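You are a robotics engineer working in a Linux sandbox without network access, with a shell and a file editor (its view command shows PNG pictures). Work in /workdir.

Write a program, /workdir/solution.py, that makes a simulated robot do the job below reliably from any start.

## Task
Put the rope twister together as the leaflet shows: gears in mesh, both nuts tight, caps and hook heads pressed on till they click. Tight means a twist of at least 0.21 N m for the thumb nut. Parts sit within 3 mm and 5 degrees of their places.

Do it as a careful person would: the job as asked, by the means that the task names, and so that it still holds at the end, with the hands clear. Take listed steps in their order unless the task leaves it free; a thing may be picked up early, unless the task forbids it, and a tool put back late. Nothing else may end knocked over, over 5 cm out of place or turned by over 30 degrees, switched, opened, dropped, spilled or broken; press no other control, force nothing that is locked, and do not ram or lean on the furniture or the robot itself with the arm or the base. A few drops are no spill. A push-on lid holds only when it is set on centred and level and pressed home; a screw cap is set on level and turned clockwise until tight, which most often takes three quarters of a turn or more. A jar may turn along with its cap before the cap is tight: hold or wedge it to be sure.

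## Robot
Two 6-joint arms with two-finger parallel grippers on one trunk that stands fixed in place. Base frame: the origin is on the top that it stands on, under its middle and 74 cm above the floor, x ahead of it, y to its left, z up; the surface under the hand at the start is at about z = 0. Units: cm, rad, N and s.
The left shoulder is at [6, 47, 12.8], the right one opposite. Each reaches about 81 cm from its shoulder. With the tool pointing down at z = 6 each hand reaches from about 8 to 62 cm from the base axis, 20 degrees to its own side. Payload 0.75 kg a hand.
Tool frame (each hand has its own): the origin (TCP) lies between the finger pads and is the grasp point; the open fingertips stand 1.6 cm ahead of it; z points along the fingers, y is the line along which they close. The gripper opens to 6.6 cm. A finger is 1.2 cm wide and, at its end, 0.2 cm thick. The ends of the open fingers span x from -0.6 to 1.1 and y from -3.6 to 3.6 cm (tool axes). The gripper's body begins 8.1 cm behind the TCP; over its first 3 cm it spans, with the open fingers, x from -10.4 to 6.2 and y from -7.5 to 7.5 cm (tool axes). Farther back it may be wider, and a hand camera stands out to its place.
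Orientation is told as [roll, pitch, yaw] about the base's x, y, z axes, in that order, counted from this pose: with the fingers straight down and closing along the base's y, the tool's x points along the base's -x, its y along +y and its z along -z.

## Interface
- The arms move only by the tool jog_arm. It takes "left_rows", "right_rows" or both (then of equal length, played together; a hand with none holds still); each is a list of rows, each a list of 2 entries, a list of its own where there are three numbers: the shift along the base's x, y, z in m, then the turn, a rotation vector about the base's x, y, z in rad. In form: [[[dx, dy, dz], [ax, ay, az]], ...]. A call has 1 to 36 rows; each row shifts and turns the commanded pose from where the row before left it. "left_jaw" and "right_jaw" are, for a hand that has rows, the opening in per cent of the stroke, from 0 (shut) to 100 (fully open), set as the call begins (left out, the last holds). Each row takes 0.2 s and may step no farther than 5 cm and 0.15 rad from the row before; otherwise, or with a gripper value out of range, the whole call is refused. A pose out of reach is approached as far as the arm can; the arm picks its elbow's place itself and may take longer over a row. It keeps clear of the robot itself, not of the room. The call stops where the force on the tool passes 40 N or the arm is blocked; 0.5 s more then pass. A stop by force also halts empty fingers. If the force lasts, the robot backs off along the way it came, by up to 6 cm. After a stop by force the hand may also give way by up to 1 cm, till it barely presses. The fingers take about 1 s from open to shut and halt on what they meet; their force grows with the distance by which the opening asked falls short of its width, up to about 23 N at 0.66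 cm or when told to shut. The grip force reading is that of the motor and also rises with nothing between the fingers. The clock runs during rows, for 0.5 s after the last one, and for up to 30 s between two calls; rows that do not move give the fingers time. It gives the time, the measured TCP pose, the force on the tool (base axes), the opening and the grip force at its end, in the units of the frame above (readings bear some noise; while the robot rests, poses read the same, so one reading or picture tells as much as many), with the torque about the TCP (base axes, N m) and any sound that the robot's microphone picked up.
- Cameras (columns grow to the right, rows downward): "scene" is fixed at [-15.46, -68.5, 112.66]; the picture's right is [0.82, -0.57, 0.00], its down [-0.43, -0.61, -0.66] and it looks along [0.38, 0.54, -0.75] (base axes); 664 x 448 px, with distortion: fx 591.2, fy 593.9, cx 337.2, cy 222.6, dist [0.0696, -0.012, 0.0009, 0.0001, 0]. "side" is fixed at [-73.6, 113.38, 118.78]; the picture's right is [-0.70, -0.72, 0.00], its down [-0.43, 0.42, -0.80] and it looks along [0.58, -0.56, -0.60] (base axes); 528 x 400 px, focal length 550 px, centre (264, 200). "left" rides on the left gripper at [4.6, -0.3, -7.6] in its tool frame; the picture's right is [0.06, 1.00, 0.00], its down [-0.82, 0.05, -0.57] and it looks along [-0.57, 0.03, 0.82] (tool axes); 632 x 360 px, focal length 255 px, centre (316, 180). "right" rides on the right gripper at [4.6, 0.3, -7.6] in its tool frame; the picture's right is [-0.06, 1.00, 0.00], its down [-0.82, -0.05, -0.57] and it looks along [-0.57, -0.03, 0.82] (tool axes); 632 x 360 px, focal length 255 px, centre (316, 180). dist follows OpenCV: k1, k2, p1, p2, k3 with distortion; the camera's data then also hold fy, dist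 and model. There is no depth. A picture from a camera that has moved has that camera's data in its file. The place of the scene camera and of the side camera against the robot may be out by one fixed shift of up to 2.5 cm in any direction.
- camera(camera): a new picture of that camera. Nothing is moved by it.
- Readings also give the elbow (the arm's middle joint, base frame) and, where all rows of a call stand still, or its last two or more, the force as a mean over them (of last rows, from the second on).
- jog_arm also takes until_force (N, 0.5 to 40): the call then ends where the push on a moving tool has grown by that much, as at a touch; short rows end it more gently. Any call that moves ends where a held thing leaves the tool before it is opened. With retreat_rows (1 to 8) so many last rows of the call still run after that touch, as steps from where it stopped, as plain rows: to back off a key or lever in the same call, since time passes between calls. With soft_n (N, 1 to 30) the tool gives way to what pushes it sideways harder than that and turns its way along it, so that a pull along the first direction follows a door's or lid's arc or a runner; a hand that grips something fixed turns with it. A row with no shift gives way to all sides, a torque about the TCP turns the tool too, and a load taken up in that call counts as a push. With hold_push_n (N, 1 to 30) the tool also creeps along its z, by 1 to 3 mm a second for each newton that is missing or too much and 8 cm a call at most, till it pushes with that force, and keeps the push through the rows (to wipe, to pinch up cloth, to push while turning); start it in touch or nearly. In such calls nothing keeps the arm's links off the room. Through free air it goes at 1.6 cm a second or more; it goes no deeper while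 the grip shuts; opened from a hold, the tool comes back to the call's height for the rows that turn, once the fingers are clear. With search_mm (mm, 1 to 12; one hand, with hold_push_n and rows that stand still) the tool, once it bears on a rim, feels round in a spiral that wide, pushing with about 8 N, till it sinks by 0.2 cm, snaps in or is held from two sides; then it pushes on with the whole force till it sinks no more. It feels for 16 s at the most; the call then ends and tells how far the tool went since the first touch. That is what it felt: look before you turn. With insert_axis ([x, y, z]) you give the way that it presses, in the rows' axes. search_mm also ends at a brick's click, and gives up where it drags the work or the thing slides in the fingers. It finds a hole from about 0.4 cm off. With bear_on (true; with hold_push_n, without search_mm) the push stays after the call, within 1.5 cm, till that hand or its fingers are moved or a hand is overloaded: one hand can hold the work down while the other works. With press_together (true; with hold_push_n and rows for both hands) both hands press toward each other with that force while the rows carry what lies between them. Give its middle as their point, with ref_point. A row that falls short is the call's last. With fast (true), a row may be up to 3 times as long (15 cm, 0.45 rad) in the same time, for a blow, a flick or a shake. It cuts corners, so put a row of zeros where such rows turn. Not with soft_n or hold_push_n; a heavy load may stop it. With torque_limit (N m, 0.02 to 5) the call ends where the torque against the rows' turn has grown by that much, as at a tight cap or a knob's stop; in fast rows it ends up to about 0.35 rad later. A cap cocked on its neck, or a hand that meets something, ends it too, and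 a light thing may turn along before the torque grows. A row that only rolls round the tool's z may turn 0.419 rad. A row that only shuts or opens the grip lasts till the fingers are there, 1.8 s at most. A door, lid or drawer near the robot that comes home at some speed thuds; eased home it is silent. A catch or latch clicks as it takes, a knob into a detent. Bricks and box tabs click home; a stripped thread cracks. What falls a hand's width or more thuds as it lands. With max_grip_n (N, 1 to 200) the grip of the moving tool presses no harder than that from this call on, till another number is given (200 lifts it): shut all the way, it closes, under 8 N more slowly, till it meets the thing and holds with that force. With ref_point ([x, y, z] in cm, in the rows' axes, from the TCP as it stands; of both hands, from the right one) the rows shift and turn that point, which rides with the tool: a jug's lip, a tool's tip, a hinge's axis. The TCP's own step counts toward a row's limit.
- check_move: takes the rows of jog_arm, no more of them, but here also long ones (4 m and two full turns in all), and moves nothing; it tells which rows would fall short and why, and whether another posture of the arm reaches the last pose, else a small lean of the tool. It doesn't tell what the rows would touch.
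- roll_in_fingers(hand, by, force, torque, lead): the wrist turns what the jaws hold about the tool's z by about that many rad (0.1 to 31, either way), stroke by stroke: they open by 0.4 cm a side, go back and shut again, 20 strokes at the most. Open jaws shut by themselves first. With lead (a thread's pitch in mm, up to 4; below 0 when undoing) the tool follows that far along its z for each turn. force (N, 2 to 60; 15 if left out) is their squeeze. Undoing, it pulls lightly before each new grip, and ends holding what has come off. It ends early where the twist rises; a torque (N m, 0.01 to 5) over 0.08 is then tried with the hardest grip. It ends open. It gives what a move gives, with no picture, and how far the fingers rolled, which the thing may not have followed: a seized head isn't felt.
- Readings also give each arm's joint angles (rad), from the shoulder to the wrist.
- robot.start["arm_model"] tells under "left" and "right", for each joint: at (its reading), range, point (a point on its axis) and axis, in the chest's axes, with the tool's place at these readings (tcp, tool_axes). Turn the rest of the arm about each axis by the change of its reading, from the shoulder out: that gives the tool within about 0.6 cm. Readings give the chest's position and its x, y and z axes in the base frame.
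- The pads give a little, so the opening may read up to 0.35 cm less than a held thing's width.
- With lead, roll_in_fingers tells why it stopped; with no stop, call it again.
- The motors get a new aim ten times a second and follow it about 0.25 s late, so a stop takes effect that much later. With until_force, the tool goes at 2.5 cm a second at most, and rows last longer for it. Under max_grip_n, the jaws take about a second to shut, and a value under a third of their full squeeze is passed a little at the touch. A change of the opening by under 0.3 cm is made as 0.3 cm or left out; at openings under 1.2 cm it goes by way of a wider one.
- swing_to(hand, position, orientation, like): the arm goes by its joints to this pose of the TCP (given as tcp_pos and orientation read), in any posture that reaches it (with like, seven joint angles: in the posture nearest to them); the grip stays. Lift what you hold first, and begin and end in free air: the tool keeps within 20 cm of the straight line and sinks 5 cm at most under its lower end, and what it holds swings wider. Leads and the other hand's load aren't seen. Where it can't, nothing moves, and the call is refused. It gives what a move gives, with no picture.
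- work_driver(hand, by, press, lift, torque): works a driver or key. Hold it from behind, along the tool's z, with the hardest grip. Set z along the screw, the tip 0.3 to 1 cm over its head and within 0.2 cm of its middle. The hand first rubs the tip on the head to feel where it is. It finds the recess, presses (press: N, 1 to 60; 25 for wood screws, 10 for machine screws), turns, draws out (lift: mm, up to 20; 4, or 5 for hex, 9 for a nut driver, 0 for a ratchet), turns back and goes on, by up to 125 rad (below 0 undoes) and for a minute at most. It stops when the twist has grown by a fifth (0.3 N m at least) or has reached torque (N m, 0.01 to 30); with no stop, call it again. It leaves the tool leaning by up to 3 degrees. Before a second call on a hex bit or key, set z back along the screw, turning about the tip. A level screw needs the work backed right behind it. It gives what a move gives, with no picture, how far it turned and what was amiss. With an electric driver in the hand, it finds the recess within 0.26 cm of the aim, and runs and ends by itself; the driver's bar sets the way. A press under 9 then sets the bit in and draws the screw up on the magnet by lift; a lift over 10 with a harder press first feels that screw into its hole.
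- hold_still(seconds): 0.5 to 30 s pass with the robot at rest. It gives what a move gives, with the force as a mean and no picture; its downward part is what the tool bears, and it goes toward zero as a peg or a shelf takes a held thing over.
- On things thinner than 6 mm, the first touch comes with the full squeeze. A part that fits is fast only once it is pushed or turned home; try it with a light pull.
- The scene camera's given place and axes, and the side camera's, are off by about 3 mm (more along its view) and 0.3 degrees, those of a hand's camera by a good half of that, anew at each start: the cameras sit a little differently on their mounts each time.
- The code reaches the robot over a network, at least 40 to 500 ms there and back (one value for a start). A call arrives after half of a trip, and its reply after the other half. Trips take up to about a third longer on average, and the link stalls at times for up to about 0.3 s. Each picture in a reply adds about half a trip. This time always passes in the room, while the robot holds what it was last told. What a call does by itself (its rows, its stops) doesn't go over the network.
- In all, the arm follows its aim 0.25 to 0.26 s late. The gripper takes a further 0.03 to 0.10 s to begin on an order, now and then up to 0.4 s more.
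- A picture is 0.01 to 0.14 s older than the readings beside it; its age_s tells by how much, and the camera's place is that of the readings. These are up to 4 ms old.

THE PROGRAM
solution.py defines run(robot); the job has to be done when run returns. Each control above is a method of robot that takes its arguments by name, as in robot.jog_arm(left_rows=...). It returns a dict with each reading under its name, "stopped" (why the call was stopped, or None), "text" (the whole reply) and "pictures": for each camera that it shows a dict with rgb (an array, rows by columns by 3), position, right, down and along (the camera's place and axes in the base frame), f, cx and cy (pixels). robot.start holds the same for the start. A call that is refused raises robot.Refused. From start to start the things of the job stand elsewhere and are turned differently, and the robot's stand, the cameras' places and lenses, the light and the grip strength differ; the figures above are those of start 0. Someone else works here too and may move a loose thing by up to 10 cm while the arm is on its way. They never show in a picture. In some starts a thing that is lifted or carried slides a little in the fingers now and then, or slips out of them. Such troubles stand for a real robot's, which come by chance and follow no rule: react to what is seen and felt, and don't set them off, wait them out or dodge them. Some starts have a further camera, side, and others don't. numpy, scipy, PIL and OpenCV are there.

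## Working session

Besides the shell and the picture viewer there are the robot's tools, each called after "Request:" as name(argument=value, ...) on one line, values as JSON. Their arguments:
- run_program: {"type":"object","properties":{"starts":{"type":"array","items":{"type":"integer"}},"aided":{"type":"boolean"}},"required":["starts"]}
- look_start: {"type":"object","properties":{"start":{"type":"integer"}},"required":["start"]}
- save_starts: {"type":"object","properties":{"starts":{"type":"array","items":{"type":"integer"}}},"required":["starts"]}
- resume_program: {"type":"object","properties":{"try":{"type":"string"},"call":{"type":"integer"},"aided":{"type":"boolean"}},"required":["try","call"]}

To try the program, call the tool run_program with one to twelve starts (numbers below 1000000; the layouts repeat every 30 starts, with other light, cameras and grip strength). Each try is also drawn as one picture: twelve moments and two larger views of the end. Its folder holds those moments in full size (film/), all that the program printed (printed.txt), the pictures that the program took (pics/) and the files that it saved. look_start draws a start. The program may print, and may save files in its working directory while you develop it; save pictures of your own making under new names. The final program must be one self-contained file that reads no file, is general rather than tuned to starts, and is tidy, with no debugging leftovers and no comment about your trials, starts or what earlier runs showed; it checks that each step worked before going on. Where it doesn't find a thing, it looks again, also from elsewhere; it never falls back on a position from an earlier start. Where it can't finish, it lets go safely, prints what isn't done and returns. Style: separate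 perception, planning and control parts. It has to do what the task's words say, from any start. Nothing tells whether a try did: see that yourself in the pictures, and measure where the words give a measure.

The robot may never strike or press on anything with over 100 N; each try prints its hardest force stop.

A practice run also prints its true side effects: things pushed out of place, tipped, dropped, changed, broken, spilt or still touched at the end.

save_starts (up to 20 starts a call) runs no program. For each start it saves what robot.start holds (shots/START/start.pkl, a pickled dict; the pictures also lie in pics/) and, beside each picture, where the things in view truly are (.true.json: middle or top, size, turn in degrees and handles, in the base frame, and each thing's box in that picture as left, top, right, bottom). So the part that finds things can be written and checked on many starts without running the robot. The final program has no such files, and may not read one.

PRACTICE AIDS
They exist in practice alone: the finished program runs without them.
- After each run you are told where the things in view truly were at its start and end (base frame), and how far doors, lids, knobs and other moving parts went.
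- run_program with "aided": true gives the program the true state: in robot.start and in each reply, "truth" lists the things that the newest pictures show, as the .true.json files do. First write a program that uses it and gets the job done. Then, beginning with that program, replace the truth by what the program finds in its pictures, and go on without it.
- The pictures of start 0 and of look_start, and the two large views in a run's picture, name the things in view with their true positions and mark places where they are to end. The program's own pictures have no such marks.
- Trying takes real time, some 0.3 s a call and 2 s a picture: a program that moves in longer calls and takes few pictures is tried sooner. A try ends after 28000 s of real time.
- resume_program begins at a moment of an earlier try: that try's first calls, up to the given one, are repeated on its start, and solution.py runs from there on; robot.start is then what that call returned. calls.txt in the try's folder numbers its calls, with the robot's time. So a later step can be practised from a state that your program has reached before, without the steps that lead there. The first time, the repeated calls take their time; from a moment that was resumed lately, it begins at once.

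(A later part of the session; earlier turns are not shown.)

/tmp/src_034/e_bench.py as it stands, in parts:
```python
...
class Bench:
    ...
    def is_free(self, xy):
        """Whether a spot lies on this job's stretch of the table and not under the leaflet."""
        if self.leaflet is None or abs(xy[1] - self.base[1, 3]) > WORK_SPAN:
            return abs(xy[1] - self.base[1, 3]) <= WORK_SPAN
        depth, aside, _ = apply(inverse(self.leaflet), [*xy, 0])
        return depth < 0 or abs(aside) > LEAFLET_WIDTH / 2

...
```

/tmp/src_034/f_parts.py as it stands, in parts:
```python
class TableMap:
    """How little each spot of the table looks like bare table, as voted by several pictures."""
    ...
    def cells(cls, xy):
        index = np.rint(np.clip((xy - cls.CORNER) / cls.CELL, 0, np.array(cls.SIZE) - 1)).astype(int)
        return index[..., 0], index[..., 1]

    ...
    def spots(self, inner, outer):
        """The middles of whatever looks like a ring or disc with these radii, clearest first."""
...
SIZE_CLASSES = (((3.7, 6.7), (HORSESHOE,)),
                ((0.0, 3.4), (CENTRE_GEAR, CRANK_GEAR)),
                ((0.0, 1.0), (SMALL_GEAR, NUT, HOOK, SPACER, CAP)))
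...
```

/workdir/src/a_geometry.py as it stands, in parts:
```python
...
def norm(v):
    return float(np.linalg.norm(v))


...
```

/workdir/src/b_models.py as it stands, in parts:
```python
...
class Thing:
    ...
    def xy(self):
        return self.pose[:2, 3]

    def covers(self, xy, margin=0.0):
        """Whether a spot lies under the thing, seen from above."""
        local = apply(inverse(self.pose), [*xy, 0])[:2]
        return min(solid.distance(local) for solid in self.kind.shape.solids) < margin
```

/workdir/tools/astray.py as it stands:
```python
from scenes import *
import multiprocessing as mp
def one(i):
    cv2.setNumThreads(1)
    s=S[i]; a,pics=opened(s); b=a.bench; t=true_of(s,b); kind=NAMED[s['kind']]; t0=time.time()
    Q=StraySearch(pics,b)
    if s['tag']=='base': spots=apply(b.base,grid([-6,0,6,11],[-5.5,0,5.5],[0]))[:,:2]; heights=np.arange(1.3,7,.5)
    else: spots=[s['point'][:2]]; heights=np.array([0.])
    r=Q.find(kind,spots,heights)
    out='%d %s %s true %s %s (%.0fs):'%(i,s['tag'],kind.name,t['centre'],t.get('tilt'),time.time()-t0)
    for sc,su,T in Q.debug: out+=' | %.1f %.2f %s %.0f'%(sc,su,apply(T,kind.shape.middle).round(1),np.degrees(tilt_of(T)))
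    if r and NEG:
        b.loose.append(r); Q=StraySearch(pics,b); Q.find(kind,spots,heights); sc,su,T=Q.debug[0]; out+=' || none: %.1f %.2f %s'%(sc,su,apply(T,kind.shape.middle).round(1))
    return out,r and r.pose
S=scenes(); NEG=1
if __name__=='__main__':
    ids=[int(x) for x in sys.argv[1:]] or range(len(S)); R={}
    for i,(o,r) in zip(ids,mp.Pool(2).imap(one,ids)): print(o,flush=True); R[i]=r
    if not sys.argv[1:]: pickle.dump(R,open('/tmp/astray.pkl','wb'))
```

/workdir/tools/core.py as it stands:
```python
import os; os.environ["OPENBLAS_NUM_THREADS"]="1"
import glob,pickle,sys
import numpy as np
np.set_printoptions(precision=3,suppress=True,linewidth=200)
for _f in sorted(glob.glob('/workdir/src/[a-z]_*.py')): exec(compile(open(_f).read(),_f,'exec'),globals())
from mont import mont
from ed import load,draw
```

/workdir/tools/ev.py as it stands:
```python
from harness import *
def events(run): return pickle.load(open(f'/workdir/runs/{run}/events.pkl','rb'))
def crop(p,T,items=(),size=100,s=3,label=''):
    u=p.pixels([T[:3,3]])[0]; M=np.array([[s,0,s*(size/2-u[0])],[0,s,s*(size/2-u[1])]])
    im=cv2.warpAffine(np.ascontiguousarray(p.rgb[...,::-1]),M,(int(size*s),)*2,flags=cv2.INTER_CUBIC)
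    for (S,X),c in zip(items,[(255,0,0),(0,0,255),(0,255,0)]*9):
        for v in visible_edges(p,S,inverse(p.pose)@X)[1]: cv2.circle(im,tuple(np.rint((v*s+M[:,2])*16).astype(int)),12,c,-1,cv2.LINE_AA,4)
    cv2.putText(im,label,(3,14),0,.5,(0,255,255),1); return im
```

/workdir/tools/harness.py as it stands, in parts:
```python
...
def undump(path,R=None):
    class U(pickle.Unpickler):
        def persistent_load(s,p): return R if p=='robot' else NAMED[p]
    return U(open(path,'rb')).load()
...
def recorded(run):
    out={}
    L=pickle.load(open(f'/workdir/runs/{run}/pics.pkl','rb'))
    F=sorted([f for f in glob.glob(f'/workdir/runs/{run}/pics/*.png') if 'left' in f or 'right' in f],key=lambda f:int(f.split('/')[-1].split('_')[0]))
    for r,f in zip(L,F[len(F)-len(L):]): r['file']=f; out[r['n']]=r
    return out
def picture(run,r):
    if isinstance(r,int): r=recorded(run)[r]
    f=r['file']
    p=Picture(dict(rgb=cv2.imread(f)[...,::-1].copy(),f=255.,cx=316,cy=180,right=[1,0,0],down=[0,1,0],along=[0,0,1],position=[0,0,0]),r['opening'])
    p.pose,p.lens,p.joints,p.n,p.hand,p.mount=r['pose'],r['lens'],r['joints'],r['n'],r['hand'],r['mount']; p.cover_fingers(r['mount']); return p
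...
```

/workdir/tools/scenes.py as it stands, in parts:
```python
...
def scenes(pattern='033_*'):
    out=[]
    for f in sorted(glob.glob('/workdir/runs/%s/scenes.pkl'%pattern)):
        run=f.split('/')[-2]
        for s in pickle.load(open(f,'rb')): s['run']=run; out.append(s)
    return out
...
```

```bash
cd /workdir
cat > /tmp/odd.py <<'E'
import sys; sys.path.insert(0,'/workdir/tools')
from harness import *
ims=[]
for run in sys.argv[1:]:
    rec=recorded(run); ck=min(int(f.split('/')[-1][:-4]) for f in glob.glob(f'/workdir/runs/{run}/ck/*.pkl')); a=undump(f'/workdir/runs/{run}/ck/{ck}.pkl'); b=a.bench
    ns=[n for n in rec if n<=ck][-14:]; pics=[picture(run,rec[n]) for n in ns]
    T=TableMap(pics,b.base); out=[]
    for radii,_ in SIZE_CLASSES:
        s=[xy for xy in T.spots(*radii) if b.is_free(xy) and not any(t.covers(xy,.6) or norm(t.xy-xy)<1.5 for t in b.loose)]
        out.append(' '.join('%s%.1f/%.1f'%(xy.round().astype(int),b.ground[T.cells(xy)],T.seen[T.cells(xy)]) for xy in s if b.ground[T.cells(xy)] in (0,2.5)))
    print(run,' || '.join(out)); ims.append((T.odd*255).astype(np.uint8)[::-1,::-1])
cv2.imwrite('/tmp/v.png',np.vstack([np.hstack(ims[:3]),np.hstack(ims[3:6])]))
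E
python3 /tmp/odd.py 030_start13 030_start15 030_start16 030_start18 030_start19 030_start20
```

```text
030_start13  || [ 9 34]-0.0/0.9 [-4 38]-0.0/0.2 || [17 50]-0.0/0.4 [16 43]-0.0/0.5 [-5  6]2.5/0.4 [ 44 -27]2.5/1.1 [-5 36]2.5/0.2 [-5 25]-0.0/0.3 [27  3]-0.0/1.9 [10 37]-0.0/0.8 [13 38]-0.0/0.8 [71 56]0.0/0.0 [ -6 -12]-0.0/0.0 [71 36]0.0/0.0 [61 35]2.5/0.2 [36 56]2.5/0.8 [64 35]2.5/0.1 [60 -8]0.0/0.7 [32  2]-0.0/2.0 [63 -8]0.0/0.5 [29  2]-0.0/1.5 [-4 54]-0.0/0.0
030_start15  || [24 30]-0.0/1.5 || [16 51]2.5/0.4 [ 1 37]-0.0/0.4 [16 42]-0.0/0.5 [ 71 -13]2.5/0.2 [10 37]-0.0/0.8 [ 8 36]-0.0/0.8 [71 55]0.0/0.0 [ 7 11]-0.0/0.9 [59 29]2.5/0.4 [56 29]0.0/0.4 [ 4 -4]-0.0/0.0 [ 63 -13]2.5/0.6 [4 3]-0.0/0.3 [ 31 -27]2.5/1.4 [62 30]2.5/0.3 [-5 25]-0.0/0.3 [-5 41]-0.0/0.1 [26 13]-0.0/2.1 [34  2]-0.0/2.2 [37  2]-0.0/2.0 [-6  6]-0.0/0.3 [71 30]0.0/0.0 [-4 54]-0.0/0.0
030_start16  ||  || [16 51]2.5/0.3 [ 1 37]-0.0/0.4 [50  0]2.5/0.7 [10 37]-0.0/0.9 [ 30 -22]2.5/1.2 [49 14]-0.0/0.4 [60 -1]2.5/0.3 [71 58]0.0/0.0 [56 -1]0.0/0.5 [ 4 58]-0.0/0.0 [71 46]0.0/0.0 [-5 38]-0.0/0.2 [64 -1]2.5/0.2 [-5 53]-0.0/0.0 [-4 40]-0.0/0.2 [70 -3]0.0/0.1 [25 14]-0.0/1.5 [25 18]-0.0/1.8
030_start18 [35 33]-0.0/2.3 || [-4 38]2.5/0.3 [-1 52]2.5/0.0 || [18 51]-0.0/0.4 [14 51]2.5/0.3 [17 42]-0.0/0.5 [-5 38]2.5/0.2 [11 37]-0.0/0.9 [-5 26]-0.0/0.3 [ 63 -10]0.0/0.5 [-2 40]2.5/0.3 [17 46]-0.0/0.6 [54 33]2.5/0.9 [ 66 -10]2.5/0.4 [ 32 -28]2.5/0.7 [ 3 37]-0.0/0.5 [71 34]0.0/0.0 [52  8]-0.0/0.5 [-5 45]-0.0/0.1 [66 34]2.5/0.1 [62 33]2.5/0.2
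030_start19  || [69 -8]2.5/0.3 [19 43]-0.0/0.6 || [16 50]2.5/0.4 [12  3]-0.0/0.9 [10 37]-0.0/0.8 [ 24 -22]-0.0/0.5 [ 4 -3]-0.0/0.0 [55 -8]2.5/1.1 [12 38]-0.0/0.7 [71 55]0.0/0.0 [71 -9]2.5/0.2 [4 3]-0.0/0.3 [16 43]-0.0/0.5 [63 -9]0.0/0.5 [60 34]2.5/0.5 [64 35]2.5/0.1 [-5 45]-0.0/0.1 [-5  4]-0.0/0.2 [ 0 36]-0.0/0.4 [71 35]0.0/0.0 [26 12]-0.0/2.0 [26 15]-0.0/2.2 [51 10]2.5/0.5 [24 47]-0.0/1.0 [-5 32]-0.0/0.3 [71 40]0.0/0.0 [-5 36]-0.0/0.2
030_start20 [43 53]-0.0/0.5 || [29 -4]-0.0/1.0 || [16 50]2.5/0.3 [ 1 37]-0.0/0.4 [ 71 -10]2.5/0.2 [71 55]0.0/0.0 [10 37]-0.0/0.8 [-3 40]-0.0/0.2 [ 4 10]-0.0/0.7 [66 -9]2.5/0.3 [ 60 -10]0.0/0.7 [71 35]0.0/0.0 [62 34]2.5/0.1 [65 34]2.5/0.1 [ 0 56]-0.0/0.0 [58 34]0.0/0.6 [-4 54]-0.0/0.0 [71 38]0.0/0.0
```

View /tmp/v.png

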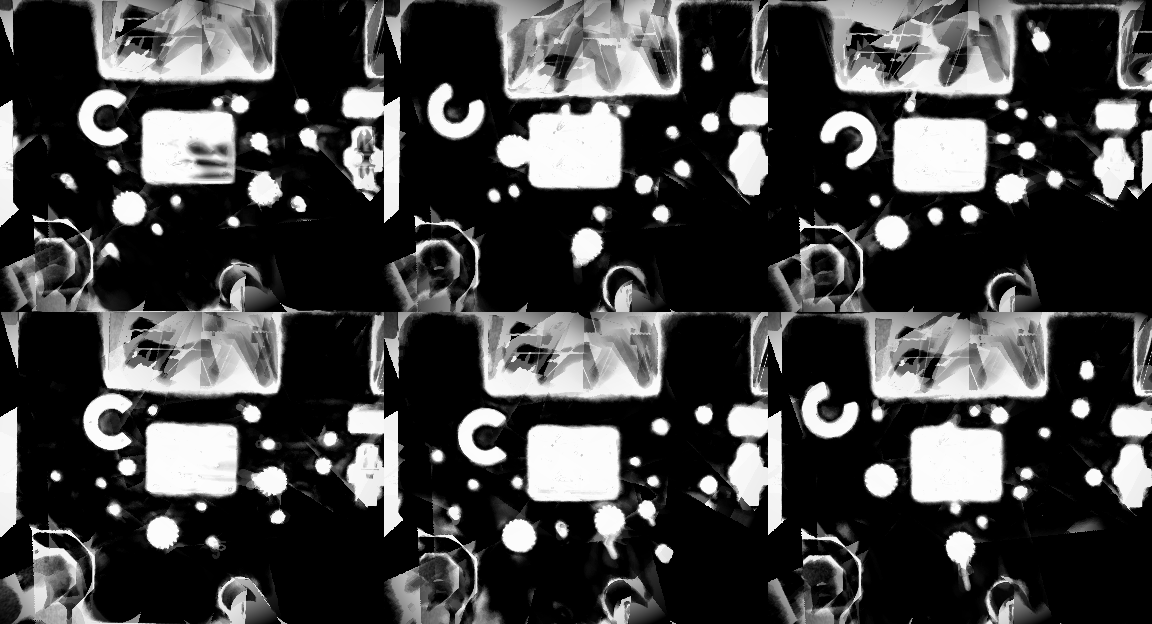

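```bash
cd /workdir; wc -l src/*; ls tools
```

```text
   108 src/a_geometry.py
   260 src/b_models.py
   225 src/c_edges.py
   208 src/d_arm_model.py
   129 src/e_bench.py
   127 src/f_parts.py
   115 src/g_watch.py
    82 src/g_xstray.py
   314 src/h_plan.py
   185 src/m_arm.py
   375 src/p_control.py
  2128 total
__pycache__
astray.py
ba_plate.py
build.py
calib.py
core.py
cover.py
data.py
dbg.py
det0.py
det1.py
det2.py
det3.py
dev.py
drops.py
ed.py
ev.py
exp.py
fingers.py
foll.py
harness.py
ident.py
ident2.py
ident3.py
kin.py
last.sh
mont.py
plan0.py
prof.py
refit.py
scenes.py
shapefit.py
st.sh
sub.py
tracing.py
truth.py
v.py
wire1.py
wirefit.py
```

```bash
cd /workdir; cat src/p_control.py
```

```text
# ======================================================================================
# Control: handling things
# ======================================================================================

class Handler:
    """Finds the parts, picks them up and sets them down, with one arm at work at a time."""

    def __init__(self, robot):
        self.fitter, self.helper = Arm(robot, "left"), Arm(robot, "right")
        self.bench = Bench()
        self.working, self.surveys, self.outdated = None, 0, True

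    def look(self, arm):
        picture = arm.look()
        held = [(arm.load.kind.bulk, inverse(arm.load.mount) @ arm.load.pose)] if arm.load else []
        self.bench.sight_base(arm.calibration, picture, held)
        return picture

    def move(self, arm, goal, opening=None):
        if self.working not in (None, arm):
            self.park(self.working)
        self.working = arm
        arm.travel(plan_route(arm, pulled_in(arm, goal), Room(self.bench)), opening=opening)

    def park(self, arm):
        self.move(arm, PARKS[arm.hand])
        self.working = None

    def find_mount(self, arm):
        for turned in (0.0, -0.8, 0.8):
            arm.travel([FINGER_VIEWS[arm.hand] @ upright(0, 0, 0, turned)])
            pictures = []
            for opening in (1.2, 3.0, arm.STROKE):
                arm.grip(opening)
                pictures.append(arm.look())
            if arm.calibration.learn_mount(pictures):
                return
        raise Trouble(f"the {arm.hand} camera does not show its fingers")

    def find_base(self, arm):
        for spot in BASE_SEARCH:
            arm.travel([viewpoint(arm, np.array(spot), 32, 0.6, 2.5)])
            if self.bench.find_base(arm.calibration, arm.look()):
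                return
        raise Trouble("the base is not to be seen")

    def calibrate(self, arm):
        """Learns an arm's errors from pictures of the base, and returns these."""
        self.find_mount(arm)
        if self.bench.base is None:
            self.find_base(arm)
        pictures = []
        for view in BASE_VIEWS[arm.hand]:
            tool = viewpoint(arm, apply(self.bench.base, [2, 0, 0]), *view)
            if arm.calibration.solve(tool) is not None:
                arm.travel([tool])
                pictures.append(self.look(arm))
        if arm.calibration.count < 3:
            raise Trouble(f"the {arm.hand} camera cannot make out the base")
        if arm is self.fitter:
            self.bench.base = arm.calibration.anchor() @ self.bench.base
        arm.travel([pulled_in(arm, raised(arm.tool, 6)), PARKS[arm.hand]])
        return [(arm, picture) for picture in pictures]

    def prepare(self):
        self.helper.travel([PARKS[self.helper.hand]])
        self.survey(self.calibrate(self.fitter) + self.calibrate(self.helper))

    def survey(self, taken=()):
        """Looks the whole table over for the parts that are still to be fitted."""
        bench, taken = self.bench, list(taken)
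        for arm in (self.helper, self.fitter):
            for tool in survey_poses(arm, bench, Room(bench), self.surveys):
                self.move(arm, tool, arm.STROKE)
                taken.append((arm, self.look(arm)))
        for arm, picture in taken:
            arm.calibration.locate(picture)
        bench.take_stock([picture for _, picture in taken],
                         [arm.calibration.footing() for arm in (self.fitter, self.helper)])
        self.surveys, self.outdated = self.surveys + 1, False

    def lose(self, thing=None):
        if thing in self.bench.loose:
            self.bench.loose.remove(thing)
        self.outdated = True
        return Trouble("a part is not where it should be")

    def watch_load(self, arm):
        """Takes a picture, and makes sure of the part in the fingers and of how it sits."""
        picture = self.look(arm)
        if not arm.holds(arm.load.kind) or not arm.load.follow(picture):
            raise self.lose()
        if arm.load.precarious:
            raise Trouble(f"the {arm.load.kind.name} has slid in the fingers")
        return picture

    def pick(self, grasp):
        """Picks a part up. Returns False, with nothing touched, if it has moved so that the grasp is in doubt."""
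        thing, arm, kind = grasp.thing, grasp.arm, grasp.thing.kind
        planned, clear = thing.pose, kind.top - kind.grip[2] + 1.0
        self.move(arm, raised(planned @ grasp.hold, clear + 4), kind.width + OPENING_MARGIN)
        if not find_again(thing, self.look(arm), 3.0, self.bench.blockers):
            raise self.lose(thing)
        if norm(difference(thing.pose, planned) * (1, 1, 0, 0, 0, 4)) > 1.2:
            return False
        arm.run_in(raised(thing.pose @ grasp.hold, clear))
        above = self.look(arm)
        if not find_again(thing, above, 0.8, self.bench.blockers):
            raise self.lose(thing)
        if arm.miss(raised(thing.pose @ grasp.hold, clear)) > 0.15:
            arm.settle(raised(thing.pose @ grasp.hold, clear), 0.15)
        stopped = arm.descend(thing.pose @ grasp.hold)
        fit, thing.pose = fit_pose(kind, [above, self.look(arm)], thing.pose, (0.3, 0.3, 0.1, 0.003, 0.003, 0.1),
                                   (4, 3, 2, 1.5, 1.5), self.bench.blockers)
        if fit.support < 0.35:
            raise self.lose(thing)
        if stopped or norm(difference(thing.pose @ grasp.hold, arm.tool)[:3] * (1, 1, 1.5)) > 0.6:
            raise Trouble(f"the fingers did not get round the {kind.name}")
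        arm.grip(0)
        if not arm.holds(kind):
            raise Trouble(f"the fingers did not close on the {kind.name}")
        picture = self.look(arm)
        arm.load = Load(kind, inverse(arm.tool) @ pinched(thing, arm.tool, picture), picture, arm.calibration.mount())
        self.bench.loose.remove(thing)
        escape = plan_escape(thing, arm, Room(self.bench))
        if escape.any():
            arm.glide(escape)
        arm.rise(4)
        self.watch_load(arm)
        return True

    def let_go(self, arm, height=5.0):
        arm.relax()
        arm.grip(arm.opening + RELEASE_MARGIN + 0.15)
        arm.load = None
        arm.rise(height)

    def set_down(self, arm, spot):
        self.move(arm, raised(spot, 4) @ inverse(arm.load.pose))
        with suppress(Trouble):
            self.watch_load(arm)
        arm.run_in(raised(spot, 1.2) @ inverse(arm.load.pose))
        if arm.sink(arm.held[2, 3] + 0.25) or arm.held[2, 3] > 0.7:
            self.bench.bare &= np.linalg.norm(TableMap.XY - spot[:2, 3], axis=-1) > 6
            self.outdated = True
            raise Trouble("something lies on the spot")
        self.bench.loose.append(Thing(arm.load.kind, upright(*arm.held[:2, 3], 0, yaw_of(arm.held))))
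        self.let_go(arm)

    def fetch(self, seat, shunned):
        """Gets a part for a seat into the fitting hand, by way of a free spot if it lies awkwardly."""
        for _ in range(6):
            if self.outdated or not any(thing.kind is seat.kind for thing in self.bench.loose):
                self.survey()
            options = [plan_grasp(seat, thing, self.fitter, self.helper, self.bench, shunned)
                       for thing in self.bench.loose if thing.kind is seat.kind]
            grasp = min(filter(None, options), key=lambda option: option.cost, default=None)
            if grasp is None:
                self.outdated = True
                raise Trouble(f"no {seat.kind.name} is to be seen within reach")
            try:
                picked = self.pick(grasp)
            except Trouble:
                shunned += [grasp.thing.pose @ grasp.hold] * (not self.outdated)
                raise
            if picked and grasp.spot is None:
                return
            if picked:
                self.set_down(grasp.arm, grasp.spot)
        raise Trouble(f"the {seat.kind.name} could not be brought to the fitting hand")

    def free_hand(self):
        """Leaves the working hand open and in the air, and what it held on the table."""
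        arm = self.working
        if arm is None:
            return
        arm.relax()
        if arm.load and arm.holds(arm.load.kind):
            with suppress(Trouble):
                arm.rise(5)
                kind, hold = arm.load.kind, inverse(arm.load.pose)
                spot = plan_spot(kind, arm, hold, arm.tool[:2, 3], self.fitter, self.bench, Room(self.bench))[1]
                if spot is not None:
                    return self.set_down(arm, spot)
        self.outdated |= arm.load is not None
        self.let_go(arm)


# ======================================================================================
# Control: the assembly
# ======================================================================================

class Assembler(Handler):
    """Puts the parts on their seats and fastens them."""

    STEPS, NUT_STEPS = 10, 28
    FEELERS = ((0, 0), (0, 0), (0.12, 0), (-0.12, 0), (0, 0.12), (0, -0.12))
    ROLL, NUT_OPENING, TIGHT, FIRM = 2.8, 4.5, 0.27, 0.33
    FIRM_PUSH, HARDEST_PUSH = 18.0, 27.0

    def height(self):
        """The height of the held part's foot over the base's top."""
        return self.fitter.held[2, 3] - BASE_TOP

    def aim(self, seat, former=None):
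        """The pose on its seat for the part as it is held now, turned like a former aim if there is one."""
        if former is not None and seat.kind.teeth and seat.kind is not CENTRE_GEAR:
            yaws = seat_yaws(seat, self.bench)
            return seat_pose(seat, self.bench, yaws[np.argmin(np.abs(wrap(yaws - yaw_of(former))))])
        target = former
        if target is None:
            target = plan_seating(seat, inverse(self.fitter.load.pose), self.fitter, self.bench, Room(self.bench))
        if target is None:
            raise Trouble(f"the {seat.kind.name} sits too badly in the fingers")
        return target

    def line_up(self, seat, target, feeler):
        """Brings the held part right over its pin, by sight. Returns the aim."""
        arm = self.fitter
        for tries, gap in enumerate((1.5, 0.5, 0.5, 0.5, 0.5, 0.5)):
            over = upright(*feeler, seat.entry - seat.home + gap)
            arm.run_in(over @ target @ inverse(arm.load.pose))
            picture = self.watch_load(arm)
            if seat.kind in (SMALL_GEAR, CRANK_GEAR):
                follow_turn(self.bench.fitted_one(CENTRE_GEAR), picture, arm.load, self.bench)
            target = self.aim(seat, target)
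            error = difference(over @ target, arm.held)
            if tries and max(norm(error[:2]), 4 * norm(error[3:])) < 0.06 + 0.015 * tries:
                break
        return target

    def lower(self, seat):
        """Slides the held part down its pin in stages. Returns whether it went all the way."""
        stages = [level for level in (seat.entry - 0.8, 0.5 * bool(seat.kind.teeth)) if level > seat.rest + 0.4]
        for level, slack in [(level, 0.4) for level in stages] + [(seat.rest - 0.3, 0.55)]:
            if self.fitter.sink(self.height() - level) or self.height() > level + slack:
                return False
        return True

    def put_on(self, seat, shunned):
        """Puts a part on its pin and lets go. Returns whether it needs no further fastening."""
        arm = self.fitter
        self.fetch(seat, shunned)
        arm.clicked, target = False, self.aim(seat)
        self.move(arm, raised(target, seat.entry - seat.home + 3.6) @ inverse(arm.load.pose))
        self.watch_load(arm)
        for feeler in self.FEELERS:
            target = self.line_up(seat, target, feeler)
            if self.lower(seat):
                break
            arm.relax()
            arm.rise(max(seat.entry + 1.5 - self.height(), 0.5))
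        else:
            raise Trouble(f"the {seat.kind.name} does not go onto its pin")
        fast = seat.rest == seat.home or seat.kind is CAP and self.press()
        if seat.kind is NUT:
            arm.roll(-self.ROLL, 0.25, torque_limit=0.12)
        self.let_go(arm)
        return fast

    def press(self):
        """Pushes down harder and harder, and firmly even after a click. Returns whether the part has clicked."""
        arm = self.fitter
        for _ in range(12):
            if arm.sink(0.5) or arm.push > (self.FIRM_PUSH if arm.clicked else self.HARDEST_PUSH):
                break
        return arm.clicked

    def press_on(self, seat, head, picture):
        """Presses a cap or a hook head home with the fingertips, which take a head's loop between them."""
        arm, top = self.fitter, head[2, 3] - BASE_TOP - seat.home + seat.kind.shape.height
        headings = loop_yaw(picture, head) + np.array([0, np.pi]) if seat.kind is HOOK else HEADINGS
        over = plan_hover(seat, top + 2.7, arm, self.bench, Room(self.bench), 1.5, headings)
        self.move(arm, raised(over, 2), 1.5)
        arm.settle(over, 0.1)
        arm.sink(2.3)
        arm.grip(0)
        clicked = arm.opening < 0.6 and self.press()
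        arm.relax()
        arm.grip(1.5)
        arm.rise(4)
        return clicked

    def tighten(self):
        """Turns on in small steps, over a lobe if the fingers slip. Returns whether the nut bore a tight twist."""
        arm, borne = self.fitter, 0.0
        last = max(arm.command[5] - 0.85, -self.ROLL - 0.1)
        while borne < self.FIRM and arm.command[5] > last:
            before = arm.twist
            if arm.roll(arm.command[5] - 0.04, 0.02):
                break
            borne = max(borne, (before + arm.twist) / 2)
        return borne >= self.TIGHT

    def screw_on(self, nut, stroke):
        """Turns a nut down its stud by one stroke of the wrist. Returns whether it is tight."""
        arm = self.fitter
        arm.roll(self.ROLL - 0.2 * (stroke % 3), 0.4, opening=self.NUT_OPENING)
        goal = hand_pose(nut[:3, 3] + UP * (NUT.grip[2] + 0.15 + GRIP_CENTRE[2]), heading_of(arm.tool))
        arm.settle(raised(goal, 2), 0.15)
        if not arm.descend(goal):
            arm.grip(0)
        if not arm.holds(NUT):
            raise Trouble("the fingers did not close on the thumb nut")
        tight = bool(arm.roll(-self.ROLL, 0.2, torque_limit=0.12)) and self.tighten()
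        arm.relax()
        arm.grip(self.NUT_OPENING)
        arm.rise(5)
        return tight

    def inspect(self, seat):
        """The pose of the part on a seat's pin, or None if three views show none, and the last picture."""
        arm, lowest = self.fitter, seat_pose(seat, self.bench)
        for view in range(3):
            if view or self.working is not arm or not sees_from_above(arm, seat.kind, lowest):
                headings = HEADINGS[np.abs(wrap(HEADINGS - heading_of(arm.tool) - 2)) < 0.7] if view else HEADINGS
                over = plan_hover(seat, seat.kind.top + 3, arm, self.bench, Room(self.bench), arm.STROKE, headings)
                self.move(arm, over, arm.STROKE)
            picture = self.look(arm)
            seen = find_on_pin(seat.kind, picture, lowest, seat.entry - seat.home, self.bench.blockers)
            if seen is not None or not self.bench.missing()[seat.kind]:
                break
        return seen, picture

    def fill(self, seat):
        """Works on a seat until a picture shows its part home. A nut has to prove tight twice."""
        kind, seen, picture, shunned, troubles, proofs = seat.kind, None, None, [], [], 0
        for step in range(self.NUT_STEPS if kind is NUT else self.STEPS):
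            try:
                if seen is None:
                    fast = self.put_on(seat, shunned)
                else:
                    fast = self.screw_on(seen, step) if kind is NUT else self.press_on(seat, seen, picture)
            except Trouble as trouble:
                fast = seat.rest == seat.home
                troubles.append(trouble)
                self.free_hand()
            proofs = proofs + 1 if fast else 0
            seen, picture = self.inspect(seat)
            if seen is None:
                self.outdated |= self.bench.missing()[kind] > 0
            elif proofs > (kind is NUT) and seen[2, 3] - BASE_TOP < seat.home + 0.33:
                return self.bench.fitted.append(Thing(kind, seat_pose(seat, self.bench, yaw_of(seen))))
            elif seat.rest == seat.home or seen[2, 3] - BASE_TOP > seat.rest + 0.6:
                self.bench.loose.append(Thing(kind, seen))
                seen = None
            if len(troubles) >= self.STEPS:
                break
        raise Trouble(f"the {kind.name} would not go home" + (f" ({troubles[-1]})" if troubles else ""))

    def assemble(self):
        self.prepare()
        for seat in SEATS:
            self.fill(seat)

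    def withdraw(self):
        """Puts down whatever is held and takes the working hand away."""
        for _ in range(3):
            with suppress(Trouble):
                if self.working is not None:
                    self.free_hand()
                    self.park(self.working)


def run(robot):
    assembler = Assembler(robot)
    try:
        assembler.assemble()
    except Trouble as trouble:
        undone = [seat.kind.name for seat in SEATS[len(assembler.bench.fitted):]]
        print(f"Stopped: {trouble}. Not fitted: {', '.join(undone)}.")
    finally:
        assembler.withdraw()
```

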